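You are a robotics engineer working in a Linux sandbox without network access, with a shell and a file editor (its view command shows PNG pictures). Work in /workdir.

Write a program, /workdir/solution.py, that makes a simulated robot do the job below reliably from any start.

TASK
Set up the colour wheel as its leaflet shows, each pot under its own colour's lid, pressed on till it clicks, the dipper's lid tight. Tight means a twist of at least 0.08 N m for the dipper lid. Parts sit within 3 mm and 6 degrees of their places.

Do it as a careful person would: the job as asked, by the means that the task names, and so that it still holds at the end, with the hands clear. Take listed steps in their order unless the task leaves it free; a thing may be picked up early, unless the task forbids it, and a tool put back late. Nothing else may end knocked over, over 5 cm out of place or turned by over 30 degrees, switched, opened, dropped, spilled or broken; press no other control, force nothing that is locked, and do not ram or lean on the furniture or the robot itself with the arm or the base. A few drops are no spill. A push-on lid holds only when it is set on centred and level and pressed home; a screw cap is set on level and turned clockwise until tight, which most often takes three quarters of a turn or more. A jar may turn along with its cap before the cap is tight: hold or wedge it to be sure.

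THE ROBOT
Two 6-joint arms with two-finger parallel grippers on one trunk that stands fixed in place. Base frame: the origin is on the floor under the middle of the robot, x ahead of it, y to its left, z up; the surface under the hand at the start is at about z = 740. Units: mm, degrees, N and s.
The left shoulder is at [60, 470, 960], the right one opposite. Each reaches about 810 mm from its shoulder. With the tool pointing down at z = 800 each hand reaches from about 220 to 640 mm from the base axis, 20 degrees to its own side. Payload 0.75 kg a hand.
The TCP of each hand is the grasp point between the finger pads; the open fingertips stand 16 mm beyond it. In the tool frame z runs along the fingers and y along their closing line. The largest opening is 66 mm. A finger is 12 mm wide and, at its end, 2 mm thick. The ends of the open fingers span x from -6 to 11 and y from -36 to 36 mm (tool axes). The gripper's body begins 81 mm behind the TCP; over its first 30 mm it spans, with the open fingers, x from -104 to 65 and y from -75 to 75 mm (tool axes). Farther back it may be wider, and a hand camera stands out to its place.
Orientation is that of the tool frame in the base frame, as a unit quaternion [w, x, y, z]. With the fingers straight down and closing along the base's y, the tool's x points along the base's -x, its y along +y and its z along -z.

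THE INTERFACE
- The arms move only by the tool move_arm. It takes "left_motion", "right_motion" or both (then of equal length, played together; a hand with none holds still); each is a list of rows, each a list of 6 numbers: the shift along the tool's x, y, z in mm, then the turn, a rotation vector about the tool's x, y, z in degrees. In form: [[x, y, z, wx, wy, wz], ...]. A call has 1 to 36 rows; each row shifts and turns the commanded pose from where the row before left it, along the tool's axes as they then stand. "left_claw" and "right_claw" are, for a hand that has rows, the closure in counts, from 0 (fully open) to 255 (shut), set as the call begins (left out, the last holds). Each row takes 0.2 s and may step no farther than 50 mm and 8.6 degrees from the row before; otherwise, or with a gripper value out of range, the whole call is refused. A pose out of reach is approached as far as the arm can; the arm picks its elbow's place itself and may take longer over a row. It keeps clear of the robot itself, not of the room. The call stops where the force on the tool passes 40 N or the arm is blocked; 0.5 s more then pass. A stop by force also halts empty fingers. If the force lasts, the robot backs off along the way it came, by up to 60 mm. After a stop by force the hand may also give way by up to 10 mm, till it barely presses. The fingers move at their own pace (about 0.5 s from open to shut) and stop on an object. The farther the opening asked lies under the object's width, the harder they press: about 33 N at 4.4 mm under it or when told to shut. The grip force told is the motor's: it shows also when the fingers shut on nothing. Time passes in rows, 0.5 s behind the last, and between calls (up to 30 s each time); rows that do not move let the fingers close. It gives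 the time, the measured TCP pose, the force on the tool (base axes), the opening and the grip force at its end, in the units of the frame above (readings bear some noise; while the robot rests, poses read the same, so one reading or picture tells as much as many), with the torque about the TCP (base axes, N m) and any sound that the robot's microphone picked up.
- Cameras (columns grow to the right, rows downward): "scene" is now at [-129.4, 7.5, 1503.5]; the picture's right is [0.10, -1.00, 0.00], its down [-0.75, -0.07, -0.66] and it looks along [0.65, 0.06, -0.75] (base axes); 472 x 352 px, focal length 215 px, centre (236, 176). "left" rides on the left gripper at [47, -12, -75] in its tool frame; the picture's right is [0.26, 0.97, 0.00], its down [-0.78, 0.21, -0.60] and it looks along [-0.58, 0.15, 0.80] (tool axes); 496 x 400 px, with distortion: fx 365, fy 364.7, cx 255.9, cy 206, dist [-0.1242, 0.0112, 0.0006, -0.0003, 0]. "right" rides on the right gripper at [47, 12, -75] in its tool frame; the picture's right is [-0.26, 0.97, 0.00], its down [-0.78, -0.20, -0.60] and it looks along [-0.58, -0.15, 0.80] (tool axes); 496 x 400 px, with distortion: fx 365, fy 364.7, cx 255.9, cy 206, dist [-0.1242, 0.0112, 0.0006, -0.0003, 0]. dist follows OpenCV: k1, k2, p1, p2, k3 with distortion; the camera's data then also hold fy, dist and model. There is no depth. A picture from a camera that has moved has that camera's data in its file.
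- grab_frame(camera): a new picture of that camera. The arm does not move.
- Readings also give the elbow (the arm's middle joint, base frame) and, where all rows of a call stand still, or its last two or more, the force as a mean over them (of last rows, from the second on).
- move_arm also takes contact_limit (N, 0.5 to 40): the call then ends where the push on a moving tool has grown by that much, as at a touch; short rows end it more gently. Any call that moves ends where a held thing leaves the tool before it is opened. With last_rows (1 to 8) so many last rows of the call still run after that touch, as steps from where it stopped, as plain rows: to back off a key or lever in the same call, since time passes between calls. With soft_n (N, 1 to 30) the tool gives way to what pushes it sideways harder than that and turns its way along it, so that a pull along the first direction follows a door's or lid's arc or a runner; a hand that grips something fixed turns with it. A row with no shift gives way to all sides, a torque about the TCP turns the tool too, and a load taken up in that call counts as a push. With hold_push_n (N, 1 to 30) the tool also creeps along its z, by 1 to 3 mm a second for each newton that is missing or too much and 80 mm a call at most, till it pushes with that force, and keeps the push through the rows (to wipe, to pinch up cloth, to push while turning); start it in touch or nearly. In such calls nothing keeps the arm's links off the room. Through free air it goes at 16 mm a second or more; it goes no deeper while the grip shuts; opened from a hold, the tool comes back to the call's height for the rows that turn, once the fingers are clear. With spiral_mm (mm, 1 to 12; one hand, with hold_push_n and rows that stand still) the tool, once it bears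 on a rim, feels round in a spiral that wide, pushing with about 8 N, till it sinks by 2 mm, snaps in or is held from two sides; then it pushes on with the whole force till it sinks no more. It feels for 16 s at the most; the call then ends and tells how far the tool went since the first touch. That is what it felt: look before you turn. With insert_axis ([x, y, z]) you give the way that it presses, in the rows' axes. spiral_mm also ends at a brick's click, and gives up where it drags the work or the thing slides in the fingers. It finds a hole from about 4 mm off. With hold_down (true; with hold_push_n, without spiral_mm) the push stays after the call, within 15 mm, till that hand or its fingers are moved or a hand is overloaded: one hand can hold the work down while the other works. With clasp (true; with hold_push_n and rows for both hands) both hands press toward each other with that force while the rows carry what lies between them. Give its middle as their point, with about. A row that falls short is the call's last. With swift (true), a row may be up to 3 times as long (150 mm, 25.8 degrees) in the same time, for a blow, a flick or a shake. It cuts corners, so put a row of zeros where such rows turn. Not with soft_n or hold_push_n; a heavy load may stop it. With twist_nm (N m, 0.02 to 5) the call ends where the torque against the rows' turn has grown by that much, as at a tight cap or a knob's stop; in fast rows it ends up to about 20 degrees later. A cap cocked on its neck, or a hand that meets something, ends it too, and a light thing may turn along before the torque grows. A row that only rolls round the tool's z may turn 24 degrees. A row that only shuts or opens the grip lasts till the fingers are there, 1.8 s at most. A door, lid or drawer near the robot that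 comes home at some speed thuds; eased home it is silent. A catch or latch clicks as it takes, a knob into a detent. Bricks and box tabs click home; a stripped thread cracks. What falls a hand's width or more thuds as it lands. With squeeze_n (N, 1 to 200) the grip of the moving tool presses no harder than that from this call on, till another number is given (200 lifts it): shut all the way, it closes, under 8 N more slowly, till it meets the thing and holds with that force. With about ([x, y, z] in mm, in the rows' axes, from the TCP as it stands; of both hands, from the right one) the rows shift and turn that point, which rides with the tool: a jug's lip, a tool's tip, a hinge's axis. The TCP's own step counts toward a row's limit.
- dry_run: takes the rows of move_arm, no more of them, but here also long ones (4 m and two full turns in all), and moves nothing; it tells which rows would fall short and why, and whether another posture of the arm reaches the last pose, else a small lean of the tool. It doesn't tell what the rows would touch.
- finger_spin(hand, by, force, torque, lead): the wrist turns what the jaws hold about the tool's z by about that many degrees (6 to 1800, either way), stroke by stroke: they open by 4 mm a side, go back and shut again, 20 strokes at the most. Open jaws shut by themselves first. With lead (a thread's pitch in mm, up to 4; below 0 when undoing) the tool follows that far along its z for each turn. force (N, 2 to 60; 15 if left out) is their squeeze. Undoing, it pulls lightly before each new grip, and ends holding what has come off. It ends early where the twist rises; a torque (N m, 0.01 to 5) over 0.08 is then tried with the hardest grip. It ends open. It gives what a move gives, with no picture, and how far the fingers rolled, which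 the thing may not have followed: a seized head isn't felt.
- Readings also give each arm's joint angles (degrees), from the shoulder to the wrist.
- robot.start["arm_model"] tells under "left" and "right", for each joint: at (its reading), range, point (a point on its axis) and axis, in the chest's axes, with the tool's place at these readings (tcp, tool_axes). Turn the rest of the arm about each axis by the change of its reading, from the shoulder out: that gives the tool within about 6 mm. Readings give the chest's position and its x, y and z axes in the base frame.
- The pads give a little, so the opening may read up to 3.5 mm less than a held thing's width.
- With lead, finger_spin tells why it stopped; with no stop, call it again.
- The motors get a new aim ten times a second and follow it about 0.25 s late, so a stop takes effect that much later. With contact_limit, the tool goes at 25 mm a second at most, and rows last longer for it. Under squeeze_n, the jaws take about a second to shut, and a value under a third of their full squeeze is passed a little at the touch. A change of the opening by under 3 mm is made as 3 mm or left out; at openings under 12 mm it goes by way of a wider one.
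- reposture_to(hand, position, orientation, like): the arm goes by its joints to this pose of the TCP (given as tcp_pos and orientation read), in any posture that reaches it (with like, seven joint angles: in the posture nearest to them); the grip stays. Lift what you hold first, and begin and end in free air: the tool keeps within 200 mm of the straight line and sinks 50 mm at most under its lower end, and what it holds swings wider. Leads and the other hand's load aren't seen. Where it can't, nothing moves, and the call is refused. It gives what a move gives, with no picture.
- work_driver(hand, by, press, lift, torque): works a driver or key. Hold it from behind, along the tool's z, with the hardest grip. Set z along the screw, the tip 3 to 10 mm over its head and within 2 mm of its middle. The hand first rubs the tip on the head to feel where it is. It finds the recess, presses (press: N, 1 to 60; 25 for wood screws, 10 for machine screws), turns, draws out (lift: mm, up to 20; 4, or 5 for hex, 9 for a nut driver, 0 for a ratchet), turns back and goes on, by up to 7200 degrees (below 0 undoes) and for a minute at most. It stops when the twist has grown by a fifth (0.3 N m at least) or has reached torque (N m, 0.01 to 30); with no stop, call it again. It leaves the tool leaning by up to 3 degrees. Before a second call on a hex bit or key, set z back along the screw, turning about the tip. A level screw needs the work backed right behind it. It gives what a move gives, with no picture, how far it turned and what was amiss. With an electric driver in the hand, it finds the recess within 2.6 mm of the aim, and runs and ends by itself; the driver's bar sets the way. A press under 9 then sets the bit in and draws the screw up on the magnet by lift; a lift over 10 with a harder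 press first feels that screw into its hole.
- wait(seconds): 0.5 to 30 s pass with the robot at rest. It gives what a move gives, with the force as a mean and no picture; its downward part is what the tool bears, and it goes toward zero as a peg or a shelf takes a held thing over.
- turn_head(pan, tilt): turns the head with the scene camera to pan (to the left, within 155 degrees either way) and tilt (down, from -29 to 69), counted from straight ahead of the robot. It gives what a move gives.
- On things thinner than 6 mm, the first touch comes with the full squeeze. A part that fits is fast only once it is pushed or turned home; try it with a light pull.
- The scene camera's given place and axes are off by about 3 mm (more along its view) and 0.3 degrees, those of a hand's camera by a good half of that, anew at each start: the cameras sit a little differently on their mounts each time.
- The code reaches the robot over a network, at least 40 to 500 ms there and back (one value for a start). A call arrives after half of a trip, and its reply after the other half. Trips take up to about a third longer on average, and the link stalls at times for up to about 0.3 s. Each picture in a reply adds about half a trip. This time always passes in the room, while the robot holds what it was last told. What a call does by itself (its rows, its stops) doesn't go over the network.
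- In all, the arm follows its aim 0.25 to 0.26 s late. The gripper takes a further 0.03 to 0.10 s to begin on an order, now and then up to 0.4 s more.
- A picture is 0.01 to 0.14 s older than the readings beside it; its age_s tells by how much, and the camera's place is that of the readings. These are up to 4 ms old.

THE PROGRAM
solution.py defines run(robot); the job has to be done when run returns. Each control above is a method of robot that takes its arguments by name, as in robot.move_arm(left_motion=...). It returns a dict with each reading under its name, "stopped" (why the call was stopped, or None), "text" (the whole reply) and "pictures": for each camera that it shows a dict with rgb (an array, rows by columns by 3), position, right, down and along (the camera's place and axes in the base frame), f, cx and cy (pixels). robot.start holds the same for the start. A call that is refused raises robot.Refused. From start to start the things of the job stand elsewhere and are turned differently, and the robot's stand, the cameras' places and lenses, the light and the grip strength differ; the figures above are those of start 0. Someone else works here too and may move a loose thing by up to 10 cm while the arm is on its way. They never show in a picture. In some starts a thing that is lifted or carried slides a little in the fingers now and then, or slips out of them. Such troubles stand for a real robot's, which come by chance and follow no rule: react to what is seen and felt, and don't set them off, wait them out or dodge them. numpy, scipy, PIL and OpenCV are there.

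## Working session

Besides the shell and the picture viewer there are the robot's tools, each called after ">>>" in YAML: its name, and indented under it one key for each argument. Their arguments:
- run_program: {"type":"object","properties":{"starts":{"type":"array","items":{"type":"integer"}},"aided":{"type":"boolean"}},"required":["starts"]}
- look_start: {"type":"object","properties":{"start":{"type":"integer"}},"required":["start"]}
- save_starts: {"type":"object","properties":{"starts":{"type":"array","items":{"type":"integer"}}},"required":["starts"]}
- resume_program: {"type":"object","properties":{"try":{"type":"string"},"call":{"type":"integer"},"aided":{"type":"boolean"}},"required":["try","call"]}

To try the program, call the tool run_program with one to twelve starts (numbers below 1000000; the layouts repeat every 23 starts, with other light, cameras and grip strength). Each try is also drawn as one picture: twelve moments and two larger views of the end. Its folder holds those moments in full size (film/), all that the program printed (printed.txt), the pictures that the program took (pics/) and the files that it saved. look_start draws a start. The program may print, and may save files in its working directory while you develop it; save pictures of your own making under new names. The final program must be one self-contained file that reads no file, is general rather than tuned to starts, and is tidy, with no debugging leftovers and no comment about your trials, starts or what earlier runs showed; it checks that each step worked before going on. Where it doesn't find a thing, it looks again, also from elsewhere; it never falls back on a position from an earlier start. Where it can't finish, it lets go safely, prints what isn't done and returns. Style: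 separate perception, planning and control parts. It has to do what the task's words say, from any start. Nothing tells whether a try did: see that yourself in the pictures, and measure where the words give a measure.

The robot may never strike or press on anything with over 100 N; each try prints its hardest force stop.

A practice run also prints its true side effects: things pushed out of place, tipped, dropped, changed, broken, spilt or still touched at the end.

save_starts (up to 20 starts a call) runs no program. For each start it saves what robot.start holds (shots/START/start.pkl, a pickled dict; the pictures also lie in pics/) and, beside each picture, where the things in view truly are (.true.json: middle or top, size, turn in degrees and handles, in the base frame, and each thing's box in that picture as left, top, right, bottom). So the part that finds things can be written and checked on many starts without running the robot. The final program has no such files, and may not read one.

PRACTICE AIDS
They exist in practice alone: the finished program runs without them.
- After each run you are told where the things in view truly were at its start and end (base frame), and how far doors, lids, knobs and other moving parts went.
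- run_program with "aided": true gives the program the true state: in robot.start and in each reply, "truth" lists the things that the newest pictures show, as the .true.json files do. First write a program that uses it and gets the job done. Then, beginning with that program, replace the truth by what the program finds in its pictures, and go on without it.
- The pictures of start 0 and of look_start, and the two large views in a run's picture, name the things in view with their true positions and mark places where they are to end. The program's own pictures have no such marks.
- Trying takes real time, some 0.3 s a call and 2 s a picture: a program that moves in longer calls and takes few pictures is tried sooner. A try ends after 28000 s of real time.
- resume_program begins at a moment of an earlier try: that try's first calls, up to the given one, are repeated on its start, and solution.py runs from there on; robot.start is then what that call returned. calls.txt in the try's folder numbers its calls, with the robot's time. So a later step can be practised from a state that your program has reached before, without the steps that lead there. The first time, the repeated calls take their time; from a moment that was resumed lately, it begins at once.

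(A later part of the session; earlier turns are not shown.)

```bash
cd /workdir && cp -r src src_bak_038 && wc -l src/*.py && cat src/e_arm.py
```

```text
   272 src/a_head.py
   397 src/b_view.py
   352 src/c_parts.py
   136 src/c_tumbled.py
   470 src/d_plan.py
   199 src/e_arm.py
   217 src/f_job.py
   335 src/g_work.py
  2378 total


# ======================================================================================
# Control: one arm
# ======================================================================================

SAG = rad([0.0, 0.5, 0.0, 0.0, 0.0, 0.0])
SPARE = rad([5.0, 0.7, 5.0, 5.0, 5.0, 5.0])
STIFFNESS = 1000 * np.array([60.0, 240.0, 250.0, 25.0, 110.0, 10.0])
MOST_ERROR = np.r_[[4.0] * 3, [rad(0.8)] * 3]


def read_pose(reply, hand):
    w, x, y, z = reply[hand + "_orientation"]
    return frame(Rotation.from_quat([x, y, z, w]).as_matrix(), reply[hand + "_tcp_pos"])


def claw_for(opening):
    return int(np.clip(round(np.interp(opening, (0, 14, 56.2, FULL_OPENING), (255, 200, 40, 0))), 0, 255))


class Slipped(Exception):
    """The load has left the fingers."""


class Arm:
    """Moves an arm to true poses.  Its joints stick and lag, so the aim of each is led past
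    its goal by an amount that is learnt on the way."""

    def __init__(self, robot, hand):
        self.robot, self.hand = robot, hand
        self.side = 1 if hand == "left" else -1
        self._read_model(robot.start)
        self.chain = self.read_chain
        picture = robot.start["pictures"][hand]
        self.mount = inverse(read_pose(robot.start, hand)) @ camera_pose(picture)
        self.heard = ""
        self.load, self.held = None, np.eye(4)  # the part in the hand, and its pose in the tool's frame
        self._take(robot.start)
        self.command = self.read_chain.pose(self.angles)
        self.bias = np.zeros(6)
        self.play = rad([0.28, 0.75, 0.35, 0.15, 0.2, 0.28])

    def _read_model(self, start):
        model = start["arm_model"][self.hand]
        chest = frame(np.array(start.get("chest axes", np.eye(3)), float).T, start.get("chest position", (0, 0, 960)))
        self.joints = [j for j, (low, high) in enumerate(model["range"]) if high > low]
        points = apply(chest, model["point"])[self.joints]
        tool = chest @ frame(nearest_rotation(np.array(model["tool_axes"]).T), model["tcp"])
        corners = np.array([points[1], points[2], points[4], tool[:3, 3]])
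        self.read_chain = Chain(points[1], np.linalg.norm(np.diff(corners, axis=0), axis=1))
        angles = self.read_chain.solve(tool)
        axes = np.array(model["axis"])[self.joints] @ chest[:3, :3].T
        self.senses = np.sign((self.read_chain.links(angles)[0] * axes).sum(1))
        self.origins = angles - self.senses * rad(model["at"])[self.joints]
        self.limits = np.sort(self.origins[:, None] + self.senses[:, None] * rad(model["range"])[self.joints], 1)

    def _take(self, reply):
        """Takes over a reply's readings; the tool's pose refines the coarse joint angles."""
        self.reply = reply
        self.heard += str(reply.get("heard", ""))
        self.opening = reply[self.hand + "_gripper_width"]
        angles = self.origins + self.senses * rad(reply[self.hand + "_joint angles"])[self.joints]
        weights = np.r_[[1 / 0.12] * 3, [1 / rad(0.05)] * 3]
        slopes = self.read_chain.jacobian(angles) * weights[:, None]
        error = step_between(self.read_chain.pose(angles), read_pose(reply, self.hand)) * weights
        self.angles = angles + np.linalg.solve(slopes.T @ slopes + np.eye(6) / rad(0.04) ** 2, slopes.T @ error)

    @property
    def pose(self):
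        return self.chain.pose(self.angles)

    def reaches(self, pose, bend=rad(16)):
        """Whether the arm reaches a pose with its elbow and wrist bent and no joint at its end."""
        angles = self.chain.solve(pose)
        return bool(angles[2] > bend and angles[4] > rad(9) and abs(angles[3]) < rad(130)
                    and (angles > self.limits[:, 0] + SPARE).all() and (angles < self.limits[:, 1] - SPARE).all())

    def load_shape(self):
        """A list of the load's points in the tool's frame; empty without a load."""
        return [apply(self.held, part_shape(self.load.kind))] if self.load else []

    def shape(self):
        """Points over the hand and its load, in the tool's frame."""
        return np.vstack([hand_shape(FULL_OPENING)[0], *self.load_shape()])

    def picture(self):
        return self.robot.grab_frame(camera=self.hand)["pictures"][self.hand]

    def view(self, picture=None):
        """A new view from the hand's camera, with the fingers marked as covering it."""
        view = View(picture or self.picture(), self.pose @ self.mount)
        view.hide_fingers(self.pose, self.opening)
        return view

    def send(self, commands, rest=0, opening=None, **options):
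        """Plays a list of commanded poses, one row each, then rests for some rows.  False if
        the arm was stopped or fell short."""
        poses = [self.command]
        for goal in commands:
            start, step = poses[-1], step_between(poses[-1], goal)
            count = int(max(np.linalg.norm(step[:3]) / 48, np.linalg.norm(step[3:]) / rad(8.3))) + 1
            poses += [nudged(start, step * (k + 1) / count) for k in range(count)]
        poses += [poses[-1]] * rest
        if opening is not None:
            options[self.hand + "_claw"] = claw_for(opening)
        for first in range(0, len(poses) - 1, 36):
            part = poses[first:first + 37]
            steps = [inverse(a) @ b for a, b in zip(part, part[1:])]
            rows = [np.r_[s[:3, 3], np.degrees(turn_of(s[:3, :3]))].round(4).tolist() for s in steps]
            self._take(self.robot.move_arm(**{self.hand + "_motion": rows}, **options))
            halted = self.reply["stopped"] or "out of reach" in self.reply["text"]
            self.command = self.read_chain.pose(self.angles) if halted else part[-1]
            if self.load and self.opening < self.load.kind.width - 4:
                raise Slipped()
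            if halted:
                return False
        return True

    def command_for(self, angles, way):
        """The command that brings the joints to these angles, each coming that way (-1, 0, 1)."""
        return nudged(self.read_chain.pose(angles + way * self.play - SAG), self.bias)

    def levers(self, angles, point):
        """How a point of the tool moves with each joint."""
        slopes = self.chain.jacobian(angles)
        return slopes[:3] + np.cross(slopes[3:].T, self.chain.pose(angles)[:3, :3] @ point).T

    def pushing(self, angles, point, force, way=np.zeros(6)):
        """The command with which a point of the tool, held up at these angles, pushes down with
        a force.  The shoulder is on its way down; the other joints come the given way."""
        give = self.levers(angles, point).T @ (-force * UP) / STIFFNESS
        return self.command_for(angles + give, np.where(np.arange(6) == 1, 1.0, way))

    def grip(self, opening, squeeze=200.0):
        self.send([], rest=4, opening=opening, squeeze_n=squeeze)

    def relax(self):
        """Eases the push off whatever the hand bears on, without lifting the hand."""
        step = step_between(self.command, self.pushing(self.angles, TIP, 0.0))
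        self.send([nudged(self.command, share * step) for share in (0.35, 0.7, 1.0)])

    def bearing(self):
        """The rotation about the upright whose x points from the shoulder to the tool."""
        return turn_z(heading(self.pose[:3, 3] - self.chain.shoulder))

    def lead(self, path):
        """Commands that draw the sticking joints along a list of joint angles, and the way in
        which each joint goes last."""
        commands, at, way = [], self.angles, np.zeros(6)
        for angles in path:
            moves = np.abs(angles - at) > rad(0.03)
            way = np.where(moves, np.sign(angles - at), way)
            at = np.where(moves, angles, at)
            commands.append(self.command_for(at, way))
        return commands, way

    def trace(self, goals, speed):
        """Joint angles, a row apart, along straight lines through the goals at `speed` mm/s."""
        path, start = [], self.pose
        for goal in goals:
            step = step_between(start, goal)
            length = max(np.linalg.norm(step[:3]), 250 * np.linalg.norm(step[3:]))
            count = int(length / (0.2 * speed)) + 1
            shares = np.arange(1, count + 1) / count
            if goal is goals[-1] and length / count > 5:
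                shares = np.r_[shares[:-1], 1 - np.array([0.45, 0.15, 0.0]) / count]
            path += [self.chain.solve(nudged(start, step * share)) for share in shares]
            start = goal
        return path

    def follow(self, path, learn=True, **options):
        commands, way = self.lead(path)
        done = self.send(commands, **options)
        if done and learn:
            error = step_between(self.pose, self.chain.pose(path[-1]))
            self.bias = self.bias + 0.3 * np.clip(error, -MOST_ERROR, MOST_ERROR)
            levers = self.chain.jacobian(self.angles)[:3, :2]
            self.play[:2] += 0.15 * way[:2] * np.clip(error[:3] @ levers / (levers ** 2).sum(0), -0.006, 0.006)
        return done

    def move(self, *goals, speed=150.0, **options):
        """Moves through the goals in free air."""
        return self.follow(self.trace(goals, speed), **options)

    def settle(self, goal, point=np.zeros(3), level=0.7, height=1.5, tries=6, learn=True):
        """Homes in on a goal till a point of the tool is within the bounds.  Gives what is left."""
        for attempt in range(tries + 1):
            error = apply(goal, point) - apply(self.pose, point)
            if attempt == tries or (np.hypot(*error[:2]) < level and abs(error[2]) < height):
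                return error
            levers = self.levers(self.angles, point)
            joints = [0, 1, 4]
            change = np.zeros(6)
            change[joints] = np.linalg.solve(levers[:, joints], error)
            if np.abs(step_between(self.chain.pose(self.angles + change), goal)[3:]).max() < rad(1.0):
                self.follow([self.angles + change], learn)
            else:
                self.move(goal, speed=40.0, learn=learn)
```

```bash
cd /workdir && cat src/d_plan.py
```

```text
# ======================================================================================
# Planning: what stands where, and where the hand fits
# ======================================================================================

SAFE_Z = 824.0
STANDOFF = 50.0
HOVER = 43.0


@lru_cache(maxsize=None)
def hand_shape(opening):
    """Points over the hand in the tool frame, and the margin that each should keep."""
    z = np.array([16.5, 12, 6, 0, -8, -16, -26, -36, -48, -60, -70, -81.0])
    rear, front, thick = -1.7 + 0.36 * (z - 16.5), 8.2 - 0.2 * (z - 16.5), 2.4 - 0.43 * (z - 16.5)
    corners = [(rear, 0 * z), (front, 0 * z), (rear, thick), ((rear + front) / 2, thick), (front, thick)]
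    fingers = [np.c_[x, side * (opening / 2 + out), z] for x, out in corners for side in (-1, 1)]
    x, y = (a.ravel() for a in np.meshgrid(np.linspace(-104, 65, 12), np.linspace(-75, 75, 11)))
    rim = (np.abs(y) == 75) | (x == -104) | (x == 65)
    body = [np.c_[x, y, np.full(len(x), -81.0)], np.c_[x, y, np.full(len(x), -111.0)][rim]]
    camera = [[x, y, -69.0] for x in (52.0, 66.0) for y in (-22.0, -8.0, 8.0, 22.0)]
    wrist = [ring(45.0, 8, z)[0] for z in (-160.0, -220.0)]
    points = np.vstack(fingers + body + [camera] + wrist)
    return points, 0.03 * (TIP[2] - points[:, 2])


def part_shape(kind):
    """Points on the edges of a part, in its own frame."""
    return np.vstack([ring(kind.radius, 16, z)[0] for z in (0.0, -kind.height)])


def seat_of(part):
    """Pose of a part that sits in its place, in the wheel's frame; lids are just laid on."""
    if part.colour:
        height = POT.height + (LID_LAID if part.kind is LID else 0.0)
        return upright(WELL_RING * well_direction(part.colour) + (height - WELL_DEPTH) * UP)
    height = DIPPER.height + (CAP_LAID if part.kind is CAP else 0.0)
    return frame(turn_z(np.pi / 6), (height - WELL_DEPTH) * UP)


def sits(pose, seat):
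    """Whether a part in that pose sits well in a seat."""
    off = pose[:3, 3] - seat[:3, 3]
    return np.hypot(*off[:2]) < 2.8 and abs(off[2]) < 2.8 and tilt_of(pose) < rad(5)


def base_of(part):
    """The part that a lid closes; None for other parts."""
    return {LID: Part(POT, part.colour), CAP: THE_DIPPER}.get(part.kind)


class Table:
    """The mat, the wheel, the loose parts and the parts that sit in the wheel."""

    def __init__(self, mat, wheel):
        self.mat, self.wheel = mat, wheel
        self.loose = {}
        self.seated = {}

    def poses(self):
        return {**self.loose, **{part: self.wheel @ seat for part, seat in self.seated.items()}}

    def seat(self, part):
        """Where a part is to be laid; a lid goes where the part that it closes really sits."""
        seat = seat_of(part)
        if base_of(part) in self.seated:
            seat[:2, 3] = self.seated[base_of(part)][:2, 3]
        return self.wheel @ seat

    def is_another(self, part, pose):
        """Whether what was taken for a part in that pose is only the top of another part."""
        offsets = [apply(inverse(known), pose[:3, 3]) for other, known in self.poses().items() if other != part]
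        return any(np.hypot(*off[:2]) < 6 and -8 < off[2] < 1.5 for off in offsets)

    def sinks(self, kind, pose):
        """Whether a part in that pose would reach deeper than what lies under it allows."""
        points = apply(pose, part_shape(kind))
        return (points[:, 2] < self.floor(points, -4.0) - WELL_DEPTH * (self.off_wheel(points) < 0) - 4).any()

    def empty_wells(self):
        return [colour for colour in COLOURS if Part(POT, colour) not in self.seated]

    def on_mat(self, points):
        """Points in the mat's frame."""
        return apply(inverse(self.mat), points)

    def off_mat(self, points):
        """How far outside the mat's edge the points lie; negative over it."""
        return (np.abs(self.on_mat(points)[..., :2]) - MAT_HALF).max(-1)

    def off_wheel(self, points):
        return np.linalg.norm(points[..., :2] - self.wheel[:2, 3], axis=-1) - WHEEL_RADIUS

    def holds(self, points):
        """Whether the points lie over the part of the table that can be worked on."""
        local = self.on_mat(points)
        return (points[..., 0] > STAND_FRONT) & (local[..., 0] < MAT_HALF[0] + 10) & (np.abs(local[..., 1]) < 560)

    def floor(self, points, margin=0.0):
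        """Height of what lies under the points, or within a margin of them."""
        return np.where(self.off_wheel(points) < margin, WHEEL_Z,
                        np.where(self.off_mat(points) < margin, MAT_Z, TABLE_Z))

    def settled(self, kind, pose):
        """A part's pose, set squarely on what lies under it if it nearly stands or lies so."""
        tilt = tilt_of(pose) - wrap(tilt_of(pose), np.pi / 2)
        rotation, middle = turn_z(heading(pose[:3, 2])) @ turn_y(tilt), middle_of(kind, pose)
        square = frame(rotation, middle + kind.height / 2 * rotation[:, 2])
        gap = apply(square, part_shape(kind))[:, 2].min() - self.floor(middle)
        if abs(tilt - tilt_of(pose)) < rad(5 if self.off_wheel(middle) < 0 else 10) and abs(gap) < 2.8:
            return shifted(square, -gap * UP)
        return stance(pose[:3, 3], pose[:3, 2])

    def skyline(self, points):
        """Height of the highest thing near each point.  Loose parts get the wider berth."""
        heights = np.where(points[:, 0] < STAND_FRONT + 12, STAND_TOP, np.maximum(self.floor(points, 12.0), MAT_Z))
        for part, pose in self.poses().items():
            distances = np.linalg.norm((points - middle_of(part.kind, pose))[:, :2], axis=1)
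            near = distances < part.kind.radius + (28 if part in self.loose else 12)
            heights = np.maximum(heights, near * apply(pose, part_shape(part.kind))[:, 2].max())
        return heights

    def room(self, points, margins=0.0, without=()):
        """Least distance from the points to a part, the robot's stand or the leaflet, which leans
        back behind the mat; negative if they dig into what lies under them."""
        if (points[:, 2] + 2 - 2 * margins < self.floor(points)).any():
            return -1.0
        leaflet = MAT_HALF[0] + 15 + 0.3 * (points[:, 2] - TABLE_Z) - self.on_mat(points)[:, 0]
        stand = np.maximum(points[:, 0] - STAND_FRONT, points[:, 2] - STAND_TOP) - 2 * margins
        room = (np.minimum(leaflet, stand) - margins).min()
        middle = points.mean(0)
        for part, pose in self.poses().items():
            if part not in without and np.linalg.norm(pose[:2, 3] - middle[:2]) < 220:
                local = (points - pose[:3, 3]) @ pose[:3, :3]
                aside = np.hypot(local[:, 0], local[:, 1]) - part.kind.radius
                beyond = np.maximum(local[:, 2], -part.kind.height - local[:, 2])
                room = min(room, (np.hypot(np.maximum(aside, 0), np.maximum(beyond, 0)) - margins).min())
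        return room

    def free_spots(self, part):
        """Poses in which a part could stand with room round it, those between the arms first."""
        others = np.array([pose[:2, 3] for other, pose in self.poses().items() if other != part] or [[0, 0]])
        spots = []
        for x in -MAT_HALF[0] + np.array([-100.0, -50.0, 45.0, 100.0, 160.0]):
            for y in np.arange(-360.0, 361.0, 40.0):
                spot = apply(self.mat, [x, y, 0.0])
                spot[2] = self.floor(spot) + part.kind.height
                room = min(np.linalg.norm(others - spot[:2], axis=1).min() - 20, self.off_wheel(spot))
                if room > part.kind.radius + 20:
                    spots.append(upright(spot))
        return sorted(spots, key=lambda spot: abs(spot[1, 3]) + 2 * abs(spot[0, 3] - 330))


def lift_needed(arm, tool):
    """How far the tool has to rise till the hand and its load are higher than any part can be."""
    return max(0.0, SAFE_Z - apply(tool, arm.shape())[:, 2].min())


def swinging(arm, start, goal, most_turn, least_count):
    """The tool's rotations on its way from one pose to another.  They follow the joints, which keeps the
    wrist from stretching out."""
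    first, last = arm.chain.solve(start), arm.chain.solve(goal)
    count = int(max(least_count, np.abs(last - first)[3:].max() / most_turn)) + 2
    return [arm.chain.pose(angles)[:3, :3] for angles in np.linspace(first, last, count)]


def crossing(arm, goal):
    """Poses that lead straight from above the tool to above the goal, clear of all parts."""
    def raised(tool):
        return shifted(tool, lift_needed(arm, tool) * UP)

    start, goal = raised(arm.pose), raised(goal)
    rotations = swinging(arm, start, goal, 0.5, np.linalg.norm(goal[:3, 3] - start[:3, 3]) / 150)
    return [raised(frame(*pose)) for pose in zip(rotations, np.linspace(start[:3, 3], goal[:3, 3], len(rotations)))]


def skirting(start, gate, goal, radius):
    """A level way that leads round a circle about the origin to a gate and from there straight to the
    goal: a cost, which is highest inside the circle, the way's corners, and how far along it they lie."""
    band = np.linspace(start, gate, 16)
    for _ in range(100):
        band[1:-1] = (band[:-2] + band[2:]) / 2
        band = unit(band) * np.maximum(np.linalg.norm(band, axis=1, keepdims=True), radius)
    corners = np.vstack([start, band, goal])
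    lengths = np.r_[0.0, np.linalg.norm(np.diff(corners, axis=0), axis=1).cumsum()]
    return lengths[-1] + 4 * (lengths[-1] - lengths[-2]), corners, lengths


def carrying(arm, table, goal):
    """A crossing with a load.  It keeps low and, as far as the arm reaches, beside the wheel, so that a
    part that slips has a short fall onto flat ground, where it is just clear of the fingers."""
    gap = arm.load.kind.depth + arm.load.kind.inset + 3
    centre, level = table.wheel[:2, 3], min(arm.pose[2, 3], goal[2, 3])
    start, end = arm.pose[:2, 3] - centre, goal[:2, 3] - centre
    radius = min(WHEEL_RADIUS + arm.load.kind.radius + 20, np.linalg.norm([start, end], axis=1).max())
    ways = [skirting(start, gate, end, radius) for gate in (end, start, *ring(radius, 16)[0][:, :2])]
    for _, corners, lengths in sorted(ways, key=lambda way: way[0]):
        rotations = swinging(arm, arm.pose, goal, 0.15, lengths[-1] / 25)
        stations = np.linspace(0, lengths[-1], len(rotations))
        xs, ys = (np.interp(stations, lengths, values) for values in (centre + corners).T)
        tools = [frame(rotation, [x, y, level]) for rotation, x, y in zip(rotations, xs, ys)]
        shapes = [apply(tool, arm.shape()) for tool in tools]
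        lifts = np.array([(table.skyline(points) + gap - points[:, 2]).max() for points in shapes])
        tools = [shifted(tool, max(0.0, lift) * UP) for tool, lift in zip(tools, maximum_filter1d(lifts, 3))]
        if all(map(arm.reaches, tools)):
            return tools
    return crossing(arm, goal)


def parking(arm):
    return frame(attitude(0.0, 0.0), arm.chain.shoulder + [230.0, 0.0, -10.0])


def survey_spots(table, sweep):
    """Points to look at, row by row; each of three sweeps covers the gaps of those before it."""
    xs, ys = (((-225, -75, 75), range(340, -341, -170)), ((-225, -75, 75), range(-425, 426, 170)),
              ((-290, -150, 0), range(480, -481, -120)))[sweep]
    return [apply(table.mat, [x, y, 8.0]) for row, y in enumerate(ys) for x in xs[::-1 if row % 2 else 1]]


def viewpoint(arm, table, target, distance, yaw=0.0, pitch=0.0, roll=0.0, high=0.15):
    """A tool pose, clear of everything, from which the hand's camera sees the target `high` of
    its focal length above the picture's middle.  None if the arm has no such pose."""
    spot = apply(arm.mount, distance * unit(np.array([0.0, -high, 1.0])))
    points, margins = hand_shape(FULL_OPENING)
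    for extra in rad(np.arange(0, 75, 3)):
        rotation = attitude(heading(target - arm.chain.shoulder) + yaw, pitch + extra) @ turn_z(roll)
        tool = frame(rotation, target - rotation @ spot)
        tool = shifted(tool, lift_needed(arm, tool) * UP)
        if arm.reaches(tool, rad(22)) and table.room(apply(tool, points), margins) > 10:
            return tool
    return None


# ======================================================================================
# Planning: grasps and ways to the wheel
# ======================================================================================

SPINS = rad(np.arange(0, 360, 10))
# How far the fingers lean in a grasp and, at the end of the reach, how far short of a part's middle they pinch.
LEANS = rad([-46, -38, -25, -12, 0, 8, 16, 22, 27, 31, 35, 40, 45, 50, 55, 55, 55, 57])
SHORTFALLS = np.r_[np.zeros(len(LEANS) - 3), 4.0, 8.0, 10.0]
SEATING_LEANS = np.flatnonzero((LEANS > rad(-15)) & (LEANS < rad(42)))
SEATING_COSTS = (np.maximum(0.0, LEANS[:, None] - rad(22)) / rad(6)) ** 2
RESTING_COST = 4.0
MOST_DROP = 6.0
STROKE = rad(90)
WELL_SLACK = WELL_RADIUS - 6.0

Move = namedtuple("Move", "cost arm grasp goal")
NO_MOVE = Move(np.inf, None, None, None)
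Drag = namedtuple("Drag", "cost arm tool shift blockers")


def grasp_on(kind, spin, lean, shortfall=0.0):
    """Pose of the tool in a part's frame."""
    rotation, pinch = attitude(spin, lean), -kind.depth * UP - shortfall * direction(spin)
    return frame(rotation, pinch - rotation @ (TIP + [4 * np.sin(lean), 0.0, -kind.inset]))


def strain(arm, tool):
    """How awkward a pose is for the arm's joints; inf if it is out of reach.  A nearly straight
    elbow counts extra, for there the readings are least to be trusted."""
    if not arm.reaches(tool):
        return np.inf
    _, lean, bend, twist, wrist, roll = np.degrees(arm.chain.solve(tool))
    pitch = np.degrees(np.arccos(min(1.0, -tool[2, 2])))
    excesses = ((lean - 76) / 2, (45 - bend) / 16, (28 - bend) / 3, (30 - wrist) / 10, (pitch - 15) / 18)
    return sum(max(0.0, excess) ** 2 for excess in excesses) + (twist / 60) ** 2 + (roll / 120) ** 2


def room_round(table, part, tool):
    """The room that the open hand has round a part, in this pose and on its way in."""
    points, margins = hand_shape(part.kind.opening)
    points = np.vstack([apply(backed(tool, distance), points) for distance in (0.0, 15.0)])
    return table.room(points, np.r_[margins, margins], (part, base_of(part)))


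def effort(arm, table, part, tool):
    """How awkward it is to have the open hand round a part in this pose; inf if it can't be."""
    cost = strain(arm, tool)
    if not np.isfinite(cost) or not arm.reaches(backed(tool, STANDOFF)):
        return np.inf
    room = room_round(table, part, tool)
    return cost + (max(0.0, 8 - room) / 2.5) ** 2 if room > 1.0 else np.inf


def spin_costs(table, pose):
    """What each spin of a grasp costs.  Near the table the jaws should close level, which leaves
    only two good spins for a part that leans or lies there."""
    level = rad(15 if table.off_wheel(pose[:3, 3]) > 0 else 60) < tilt_of(pose) < rad(165)
    return 10.0 * level * (np.abs(np.sin(SPINS)) > 0.01)


def efforts(arm, table, part, pose, leans):
    """The effort of the better grasps on a part that stands so, by lean and spin."""
    costs, extras = np.full((len(LEANS), len(SPINS)), np.inf), spin_costs(table, pose)
    for i in leans:
        tools = [pose @ grasp_on(part.kind, spin, LEANS[i], SHORTFALLS[i]) for spin in SPINS]
        for least, j in sorted((strain(arm, tool) + extras[j], j) for j, tool in enumerate(tools)):
            if least < costs[i].min() + (3.0 if part.kind is DIPPER else 0.0):
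                costs[i, j] = effort(arm, table, part, tools[j]) + extras[j]
    return costs + SHORTFALLS[:, None] / 2


def best_move(arm, part, taking, giving, goal):
    """Pairs the efforts of taking a part and of giving it up.  A round part may be given up at
    any spin; the dipper's foot fits only every sixth of a turn."""
    period = len(SPINS) // 6 if part.kind is DIPPER else 1
    giving = giving.reshape(len(LEANS), -1, period).min(1)
    costs = taking + np.tile(giving, len(SPINS) // period) + (np.minimum(LEANS, 0)[:, None] / 0.6) ** 2
    i, j = np.unravel_index(costs.argmin(), costs.shape)
    return Move(costs[i, j], arm, grasp_on(part.kind, SPINS[j], LEANS[i], SHORTFALLS[i]), goal)


def usable(costs):
    return np.flatnonzero(np.isfinite(costs).any(1))


def cheapest(moves):
    return min([NO_MOVE, *moves], key=lambda move: move.cost)


def plan_move(arms, table, part, direct=True):
    """The next move of a loose part: to its seat (goal None) or, where no hand can well take it
    there, to a spot from which one can.  Its cost is that of the whole way; inf if there is none.
    A tipped dipper is stood up first, for only then does the turn of its foot show."""
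    direct = direct and not (part is THE_DIPPER and tilt_of(table.loose[part]) > TIPPED)
    seat = shifted(table.seat(part), (0.0 if base_of(part) else MOST_DROP) * UP)
    taking = {arm: efforts(arm, table, part, table.loose[part], range(len(LEANS))) for arm in arms}
    seating = {arm: efforts(arm, table, part, seat, SEATING_LEANS) + SEATING_COSTS for arm in arms}
    best = cheapest(best_move(arm, part, taking[arm], seating[arm], None) for arm in arms if direct)
    least = RESTING_COST + min(c.min() for c in taking.values()) + min(c.min() for c in seating.values())
    for count, spot in enumerate(table.free_spots(part) if np.isfinite(least) else ()):
        if best.cost < least + 1.0 + count / 4:
            break
        resting = {arm: efforts(arm, table, part, spot, np.union1d(usable(taking[arm]), usable(seating[arm])))
                   for arm in arms}
        first = cheapest(best_move(arm, part, taking[arm], resting[arm], spot) for arm in arms)
        second = cheapest(best_move(arm, part, resting[arm], seating[arm], None) for arm in arms)
        best = cheapest([best, first._replace(cost=first.cost + second.cost + RESTING_COST)])
    if lies(table.loose[part]) and min(c.min() for c in taking.values()) > 8.0:
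        shift = plan_lying_move(arms, table, part)
        return shift if np.isfinite(shift.cost) else best
    return best


def plan_lying_move(arms, table, part):
    """A move for a part that lies or stands on its head.  It is laid where a hand can slant onto its top to stand
    it up or, failing that, stood on its head where a hand can slant onto it to lay it down."""
    def easiest(arm, pose, grasp, most_extra=0.0):
        grasps = [frame(turn_z(spin), 0.0) @ grasp for spin in SPINS]
        return cheapest(Move(effort(arm, table, part, pose @ grasp) + extra, arm, grasp, pose)
                        for grasp, extra in zip(grasps, spin_costs(table, pose)) if extra <= most_extra)

    def handiest(poses, grasp, count):
        moves = [cheapest(easiest(arm, pose, grasp) for arm in arms) for pose in poses]
        return [move for move in sorted(moves, key=lambda move: move.cost)[:count] if move.arm]

    kind, spots, under = part.kind, table.free_spots(part), upside_down(part.kind)
    lying = [stance(spot[:3, 3] + (kind.radius - kind.height) * UP, -direction(yaw))
             for spot in spots for yaw in rad([-60, -30, 0, 30, 60])]
    next_moves = handiest(lying, grasp_on(kind, 0.0, rad(-38)), 12)
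    next_moves += [move._replace(cost=move.cost + 30.0)
                   for move in handiest([spot @ under for spot in spots[:20]], under @ grasp_on(kind, 0.0, rad(52)), 4)]
    grasps = [grasp_on(kind._replace(depth=depth), 0.0, lean) for lean in rad([-105, -90, -75, -60, 75, 90, 105])
              for depth in np.arange(kind.depth, 0.7 * kind.height, 6.5)]
    grasps += [under @ grasp_on(kind, 0.0, lean) for lean in rad([-40, 0, 20, 35, 45, 52])]
    takes = [(easiest(arm, table.loose[part], grasp, np.inf), grasp) for arm in arms for grasp in grasps]
    return cheapest(Move(take.cost + easiest(take.arm, later.goal, grasp).cost + later.cost,
                         take.arm, take.grasp, later.goal)
                    for take, grasp in takes if take.arm for later in next_moves)


def shut_in(arms, table, part):
    """Whether a part that can be taken now will be hard to take once those before it are seated."""
    def ease(state):
        return min(efforts(arm, state, part, table.loose[part], range(len(LEANS))).min() for arm in arms)

    later = Table(table.mat, table.wheel)
    later.seated = {other: seat_of(other) for other in STEPS[:STEPS.index(part)]}
    later.loose = {other: pose for other, pose in table.loose.items() if other not in later.seated}
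    return table.off_wheel(table.loose[part][:3, 3]) < 150 and ease(later) > ease(table) + 3.0


def blocker_of(arms, table, part):
    """A loose neighbour that keeps the hands from a part and can itself be moved; None if none."""
    def distance(other):
        return np.linalg.norm(table.loose[other][:3, 3] - table.loose[part][:3, 3])

    for other in sorted(table.loose, key=distance)[1:4]:
        cleared = copy.copy(table)
        cleared.loose = {key: pose for key, pose in table.loose.items() if key != other}
        if plan_move(arms, cleared, part).arm and plan_move(arms, table, other, direct=False).arm:
            return other
    return None


def plan_release(arm, table, goal, drops, most_turn=np.pi):
    """The tool's pose for letting go of the arm's load at one of `drops` above a goal, turned no
    farther than `most_turn` from how it is now; None if there is none."""
    part = arm.load
    spins = SPINS[::len(SPINS) // 6] if part.kind is DIPPER else SPINS
    if lies(goal) and not overturned(goal):
        spins = np.array([0.5, 1.5]) * np.pi - heading(arm.held[1, :3])
    options = [(drop / 3, shifted(goal, drop * UP) @ frame(turn_z(spin), 0.0) @ inverse(arm.held))
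               for drop in drops for spin in spins]
    costs = [extra + effort(arm, table, part, tool) if np.linalg.norm(step_between(arm.pose, tool)[3:]) <= most_turn
             else np.inf for extra, tool in options]
    return options[int(np.argmin(costs))][1] if np.isfinite(min(costs)) else None


def plan_riddance(arm, table):
    """The tool's pose in which its load, turned as it is, just touches a free spot; None if there is none."""
    lowest = apply(frame(arm.pose[:3, :3], 0.0), arm.shape())[:, 2].min()
    tools = [frame(arm.pose[:3, :3], np.r_[spot[:2, 3], table.floor(spot[:3, 3]) + 2 - lowest])
             for spot in table.free_spots(arm.load)]
    return next(filter(arm.reaches, tools), None)


def seats_in_reach(arms, wheel, most_lean):
    """Whether every well has a hand that can bring a pot over it with fingers that lean no farther."""
    def reached(top):
        return any(arm.reaches(shifted(grasp_on(POT, heading(top - arm.chain.shoulder), lean), top))
                   for arm in arms for lean in (0.0, most_lean / 2, most_lean))

    return all(reached((wheel @ seat_of(Part(POT, colour)))[:3, 3] + MOST_DROP * UP) for colour in COLOURS)


def plan_drag(arms, table):
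    """The shortest drag, by shut fingers in an empty well, that brings all wells within reach.
    It goes along the well's own direction, which leaves the wheel's turn as it is.  None if there is none."""
    points, margins = hand_shape(0.0)
    drags = []
    for colour in table.empty_wells():
        way = table.wheel[:3, :3] @ well_direction(colour)
        length = next((length for length in range(15, 121, 5)
                       if seats_in_reach(arms, shifted(table.wheel, length * way), rad(33))), None)
        if length is None or table.off_mat(table.wheel[:3, 3] + length * way) > -WHEEL_RADIUS:
            continue
        path = table.wheel[:2, 3] + np.linspace(0, length, 9)[:, None] * way[:2]
        blockers = [part for part, pose in table.loose.items()
                    if np.linalg.norm(path - pose[:2, 3], axis=1).min() < WHEEL_RADIUS + part.kind.radius + 8]
        well = table.wheel[:3, 3] + WELL_RING * way - 7 * UP
        for arm in arms:
            for lean in rad([0, 8, 16, 24]):
                rotation = attitude(heading(well - arm.chain.shoulder), lean)
                tool = frame(rotation, well - rotation @ TIP)
                if table.room(apply(shifted(tool, 8 * UP), points), margins) > 4:
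                    cost = strain(arm, tool) + length / 3 + 6 * len(blockers)
                    drags.append(Drag(cost, arm, tool, (length + WELL_SLACK) * way, blockers))
    return min((drag for drag in drags if np.isfinite(drag.cost)), key=lambda drag: drag.cost, default=None)


def hovering(tool):
    """A pose above a place of release, from which the camera sees past the load onto its seat."""
    return shifted(tool, HOVER * UP - tool[:3, :3] @ [17.0, 0.0, 40.0] * [1, 1, 0])


def plan_strokes(arms, table, cap):
    """The arm, and the tool's poses along a clockwise stroke, for screwing a cap that stands so."""
    strokes = []
    for arm in arms:
        spins = heading(cap[:3, 3] - arm.chain.shoulder) + np.linspace(STROKE / 2, -STROKE / 2, 19)
        for lean in LEANS[LEANS > 0]:
            tools = [upright(cap[:3, 3]) @ grasp_on(CAP, spin, lean) for spin in spins]
            strokes.append((max(effort(arm, table, THE_CAP, tool) for tool in tools[::6]), arm, tools))
    cost, arm, tools = min(strokes, key=lambda stroke: stroke[0])
    return (arm, tools) if np.isfinite(cost) else (None, None)
```

```bash
cd /workdir && cat src/g_work.py
```

```text
# ======================================================================================
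# The job: setting up the wheel
# ======================================================================================

ATTEMPTS = 12
LAID_DOUBT, SEATED_DOUBT = doubt_of(3, 3, 4, 0.01), doubt_of(3, 0.5, 1.5, 0.01)
RESTING_DROPS = (0.5, 3.0)
MOST_TURN = rad(36)
# A load that meets the far edge of its seat jams there, while the near edge leads it in; so it is aimed
# a little short, and feels its way back first.  Steps are away from the shoulder, sideways and up.
SEATING_AIM = np.array([-0.9, 0.0, 0.0])
FEELING_STEPS = np.array([[-1.5, 0, 0], [-1, 1.5, 0], [-1, -1.5, 0], [-2.5, 0, 0], [0.8, 1.5, 0], [0.8, -1.5, 0]])
PRESS_FORCES = (10.0, 17.0, 24.0, 30.0)
SCREW_PUSH, SCREW_SQUEEZE, SCREW_TWIST = 5.0, 22.0, 0.2


class Job(Scout):
    """Carries the parts to the wheel in the leaflet's order and fastens them."""

    def __init__(self, robot):
        super().__init__(robot)
        self.done = []

    def perform(self):
        self.find_table()
        self.calibrate_both()
        self.survey()
        self.fetch_wheel()
        for part in STEPS * 3:
            if shut_in(self.arms, self.table, part):
                self.carry(part, direct=False)
        for part in STEPS:
            self.install(part)

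    def install(self, part):
        for _ in range(ATTEMPTS):
            self.fetch_wheel()
            arm = self.carry(part)
            if arm and self.inspect(arm, part) and self.fasten(arm, part):
                self.done.append(part)
                return
        raise Stuck(f"the {part} would not go into its place")

    def fetch_wheel(self):
        """Draws the wheel nearer if some of its wells are out of reach, after clearing its way."""
        for _ in range(6):
            if seats_in_reach(self.arms, self.table.wheel, rad(36)) or not (drag := plan_drag(self.arms, self.table)):
                return
            if drag.blockers:
                self.carry(drag.blockers[0], direct=False)
            else:
                self.drag_wheel(drag.arm, drag.tool, drag.shift)
                self.find_wheel(drag.arm)

    def drag_wheel(self, arm, tool, shift):
        """Sets the shut fingers into a well and draws the wheel along, making up for what the arm lags."""
        table, wheel = self.table, self.table.wheel
        if not (self.travel(arm, backed(tool, STANDOFF), 0.0) and self.update_wheel(arm, arm.view(), wheel)):
            return
        tool = table.wheel @ inverse(wheel) @ tool
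        arm.move(shifted(tool, 25 * UP), shifted(tool, 12 * UP), speed=60.0)
        arm.settle(shifted(tool, 12 * UP), TIP, level=2.0)
        lag = np.zeros(3)
        for goal in (shifted(tool, share * shift) for share in (0.0, 0.5, 0.8, 1.0, 1.0)):
            if not arm.move(shifted(goal, lag), speed=25.0, learn=False):
                break
            lag = np.clip(lag + 0.8 * (goal[:3, 3] - arm.pose[:3, 3]) * [1, 1, 0], -30, 30)
        table.wheel = shifted(table.wheel, (arm.pose[:3, 3] - tool[:3, 3]) * [1, 1, 0] - WELL_SLACK * unit(shift))
        arm.move(shifted(arm.pose, -5 * unit(shift)), shifted(arm.pose, 30 * UP - 8 * unit(shift)), speed=40.0)

    def carry(self, part, direct=True):
        """Makes one move with a loose part.  Gives the arm if that has left it in its seat."""
        table = self.table
        self.locate(part)
        move = plan_move(self.arms, table, part, direct)
        if move.arm is None:
            if direct:
                self.make_room(part)
            return None
        try:
            if self.pick(move.arm, part, move.grasp):
                if move.goal is None and self.seat(move.arm):
                    return move.arm
                self.set_down(move.arm, move.goal)
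        except Slipped:
            middle = middle_of(part.kind, move.arm.pose @ move.arm.held)
            table.loose[part] = upright(np.r_[middle[:2], table.floor(middle) + part.kind.height])
            move.arm.load = None
            self.unsure.add(part)
        return None

    def make_room(self, part):
        other = blocker_of(self.arms, self.table, part)
        if other is None:
            raise Stuck(f"no hand can take the {part} to its place")
        self.carry(other, direct=False)

    def pick(self, arm, part, grasp):
        """Takes hold of a loose part.  False if it is not where it was, or not in the grip."""
        table, kind = self.table, part.kind
        if not self.travel(arm, backed(table.loose[part] @ grasp, STANDOFF), kind.opening):
            return False
        self.unsure.add(part)
        if (pose := recognise(arm.view(), part, table.loose[part])) is None:
            return False
        table.loose[part], tool = pose, pose @ grasp
        if not arm.move(backed(tool, 15), tool, speed=60.0):
            return False
        if np.linalg.norm(arm.settle(tool, TIP, level=1.2, tries=3)) < 7:
            arm.grip(0.0)
        if abs(arm.opening - kind.width) > 3:
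            self.let_go(arm, kind)
            return False
        self.unsure.remove(part)
        arm.heard = ""
        arm.load, arm.held = part, inverse(arm.pose) @ table.loose.pop(part)
        arm.held[1, 3] = 0.0
        return True

    def let_go(self, arm, kind):
        arm.load = None
        arm.relax()
        arm.grip(kind.opening)
        arm.move(backed(arm.pose, STANDOFF), speed=70.0)

    def hover(self, arm, tool):
        """Brings the load above its place of release and sees how it sits in the fingers.  Gives the view."""
        for _ in range(3):
            if self.travel(arm, hovering(tool)):
                break
        return self.view_load(arm)

    def view_load(self, arm):
        view = arm.view()
        if (seen := recognise_held(view, arm.load, arm.pose, arm.pose @ arm.held)) is not None:
            arm.held = inverse(arm.pose) @ seen
        return view

    def lower(self, arm, tool, entry=None):
        """Lowers the load straight down.  If it enters something `entry` mm above the end, the aim is
        set right just before and just after that.  Gives how far short of the end it stays."""
        foot = apply(arm.held, -arm.load.kind.height * UP)
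        above = shifted(tool, ((entry or 4.0) + 2.5) * UP)
        arm.move(shifted(tool, (HOVER - 5) * UP), above, speed=60.0)
        arm.settle(above, foot, level=0.9 if entry else 2.0)
        if entry:
            inside = shifted(tool, (entry - 1.5) * UP)
            arm.move(inside, speed=20.0, learn=False)
            arm.settle(inside, foot, level=0.6, height=2.5, tries=3, learn=False)
        arm.move(tool, speed=20.0, learn=False)
        return arm.pose[2, 3] - tool[2, 3]

    def set_down(self, arm, goal=None):
        """Stands the load on the given spot or on another free one; failing that, lays it down as it is."""
        table, part = self.table, arm.load
        for spot in [goal] * (goal is not None) + table.free_spots(part):
            if (tool := plan_release(arm, table, spot, RESTING_DROPS)) is None:
                continue
            self.hover(arm, tool)
            if (tool := plan_release(arm, table, spot, RESTING_DROPS, MOST_TURN)) is not None:
                self.lower(arm, tool)
                break
        else:
            if (tool := plan_riddance(arm, table)) is None or not self.travel(arm, tool):
                raise Stuck(f"there is no place to put the {part} down")
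            spot = levelled(arm.pose @ arm.held, MAT_Z + part.kind.height)
        if tilt_of(arm.pose @ arm.held) > rad(10):
            self.unsure.add(part)
        table.loose[part] = frame(spot[:3, :3], np.r_[(arm.pose @ arm.held)[:2, 3], spot[2, 3]])
        self.let_go(arm, part.kind)

    def seat(self, arm):
        """Lays the load into its seat and lets go of it.  False if it is still in the hand."""
        table, part, base = self.table, arm.load, base_of(arm.load)
        depth = part.kind.height - {LID: LID_LAID, CAP: CAP_LAID}[part.kind] if base else WELL_DEPTH
        drops = (-1.0,) if base else (1.0, 3.5, MOST_DROP)
        wheel_sure = False
        for _ in range(4):
            if (tool := plan_release(arm, table, table.seat(part), drops)) is None:
                break
            if not self.check_seat(arm, self.hover(arm, tool)) and not wheel_sure:
                self.find_wheel(arm)
                wheel_sure = True
                continue
            seat, wheel_sure = table.seat(part), False
            if (tool := plan_release(arm, table, seat, drops, MOST_TURN)) is None:
                continue
            if self.insert(arm, tool, depth - ((tool @ arm.held)[2, 3] - seat[2, 3])):
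                table.seated[part] = inverse(table.wheel) @ seat
                self.let_go(arm, part.kind)
                return True
        return False

    def insert(self, arm, tool, way_in):
        """Lowers the load into its seat.  True if it is upright and far enough in to slide home when let go."""
        kind, height = arm.load.kind, (tool @ arm.held)[2, 3]
        if kind is CAP:
            self.lower(arm, tool, way_in)
            self.wiggle(arm, tool, np.vstack([ring(2.0, 6)[0], ring(2.0, 6)[0][:1]]))
            return True
        tool = shifted(tool, arm.bearing() @ SEATING_AIM)
        caught = 0.6 * way_in if kind is LID else way_in - 1.2
        if self.lower(arm, tool, way_in) < (caught if kind is DIPPER else 0.6 * way_in):
            return True
        self.wiggle(arm, tool, FEELING_STEPS @ arm.bearing().T)
        self.view_load(arm)
        pose = arm.pose @ arm.held
        return pose[2, 3] - height < caught and tilt_of(pose) < rad(4.5)

    def check_seat(self, arm, view):
        """Brings the wheel, and the part that a lid is to close, up to date from a close view."""
        table, base = self.table, base_of(arm.load)
        found = self.update_wheel(arm, view, table.wheel, (12, 6, 3, 2))
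        view = view.without([apply(arm.pose, points) for points in arm.load_shape()])
        if base and (seen := recognise(view, base, table.wheel @ table.seated[base], SEATED_DOUBT)) is not None:
            table.seated[base] = inverse(table.wheel) @ seen
            return True
        return found

    def wiggle(self, arm, tool, steps):
        """Feels for the way in, bearing down lightly, with a load that has landed on an edge."""
        start = arm.pose[2, 3]
        lightly = shifted(tool, max(0.0, start - 5.5 - tool[2, 3]) * UP)
        for step in steps:
            arm.follow([arm.chain.solve(shifted(lightly, step))], learn=False)
            if arm.pose[2, 3] < start - 2.5:
                break
        arm.move(tool, speed=20.0, learn=False)

    def inspect(self, arm, part):
        """Whether a part that has just been let go sits well in its seat; if not, it counts as loose.
        Where the first look leaves a doubt, as it does with the shiny dipper, the wheel and the part
        are sought afresh."""
        table, view, post = self.table, arm.view(), arm.pose
        self.update_wheel(arm, view, table.wheel)
        seat = table.seat(part)
        pose = recognise(view, part, seat, LAID_DOUBT)
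        if pose is not None and sits(pose, seat) and part is not THE_DIPPER:
            guess = frame(seat[:3, :3], np.r_[pose[:2, 3], seat[2, 3]])
            pose = fit_part(view, part.kind, guess, 2.0, SEATED_DOUBT).pose
        else:
            self.find_wheel(arm)
            self.unseat(part, table.seat(part) if pose is None else pose)
            self.locate(part)
            if not (sits(table.loose[part], table.seat(part)) and self.travel(arm, post)):
                return False
            pose = levelled(table.loose.pop(part), seat[2, 3])
        table.seated[part] = inverse(table.wheel) @ pose
        return True

    def unseat(self, part, pose):
        del self.table.seated[part]
        self.table.loose[part] = pose

    def fasten(self, arm, part):
        fast = self.press(arm, part) if part.kind is LID else self.screw() if part.kind is CAP else True
        if not fast:
            self.unseat(part, self.table.wheel @ self.table.seated[part])
        return fast

    def press(self, arm, part):
        """Presses on a lid's middle with the shut fingers' lower corner till it snaps."""
        top, rotation = (self.table.wheel @ self.table.seated[part])[:3, 3], arm.pose[:3, :3]
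        corner = TIP + np.clip(-25 * rotation[2, 0], -5, 5) * np.array([1.0, 0.0, 0.0])
        tool = frame(rotation, top - rotation @ corner)
        if "snap" not in arm.heard:
            arm.grip(0.0)
            arm.move(shifted(tool, 12 * UP), shifted(tool, 3 * UP), speed=50.0)
            arm.settle(shifted(tool, 3 * UP), corner)
            arm.move(shifted(tool, -2 * UP), speed=15.0, learn=False)
            angles = arm.angles
            for force in PRESS_FORCES:
                ramp = [arm.pushing(angles, corner, force - less) for less in (4, 2, 0)]
                if not arm.send(ramp) or "snap" in arm.heard:
                    break
            arm.move(shifted(arm.pose, 12 * UP), backed(tool, STANDOFF - 8), speed=60.0, learn=False)
        return "snap" in arm.heard

    def screw(self):
        """Turns the dipper's lid clockwise, stroke by stroke, till it resists and sits low and level."""
        table = self.table
        for _ in range(5):
            cap = table.wheel @ table.seated[THE_CAP]
            arm, tools = plan_strokes(self.arms, table, cap)
            if arm is None or not self.travel(arm, backed(tools[0], STANDOFF)):
                return False
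            arm.move(backed(tools[0], 15), speed=60.0)
            tight = any(self.stroke(arm, [shifted(tool, -0.7 * count * UP) for tool in tools]) for count in range(3))
            arm.move(backed(arm.pose, STANDOFF), speed=70.0)
            view = arm.view()
            self.update_wheel(arm, view, table.wheel)
            cap = recognise(view, THE_CAP, cap, doubt_of(2, 3, 3, 0.01))
            if cap is None or tilt_of(cap) > rad(5):
                return False
            table.seated[THE_CAP] = inverse(table.wheel) @ cap
            if tight and table.seated[THE_CAP][2, 3] < DIPPER.height - WELL_DEPTH + CAP_HOME + 1.8:
                return True
        return False

    def stroke(self, arm, tools):
        """Goes back round the lid with open jaws, grips it and turns it.  True if it resists."""
        nearest = int(np.argmin([np.linalg.norm(step_between(arm.pose, tool)[3:]) for tool in tools]))
        arm.move(*tools[nearest::-3], tools[0], speed=150.0)
        arm.settle(tools[0], TIP, level=1.2, height=1.0, tries=3)
        arm.grip(0.0, SCREW_SQUEEZE)
        path = [arm.chain.solve(tool) for tool in tools]
        commands = [arm.pushing(angles, TIP, SCREW_PUSH, np.sign(angles - before) * [1, 0, 0, 1, 0, 1])
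                    for before, angles in zip(path, path[1:])]
        arm.send(commands, twist_nm=SCREW_TWIST)
        tight = "torque grew" in str(arm.reply["stopped"]) and abs(arm.opening - CAP.width) < 3
        arm.relax()
        arm.grip(FULL_OPENING)
        return tight

    def finish(self):
        """Puts down whatever a hand still holds, and takes the hands out of the way."""
        for arm in self.arms:
            if arm.load:
                with suppress(Stuck, Slipped):
                    self.set_down(arm)
                arm.load = None
            self.park(arm)


def run(robot):
    job = Job(robot)
    try:
        job.perform()
    except (Stuck, robot.Refused) as trouble:
        print(f"Stopped: {trouble}.")
        print("Not done:", ", ".join(str(part) for part in STEPS if part not in job.done))
    finally:
        job.finish()
```

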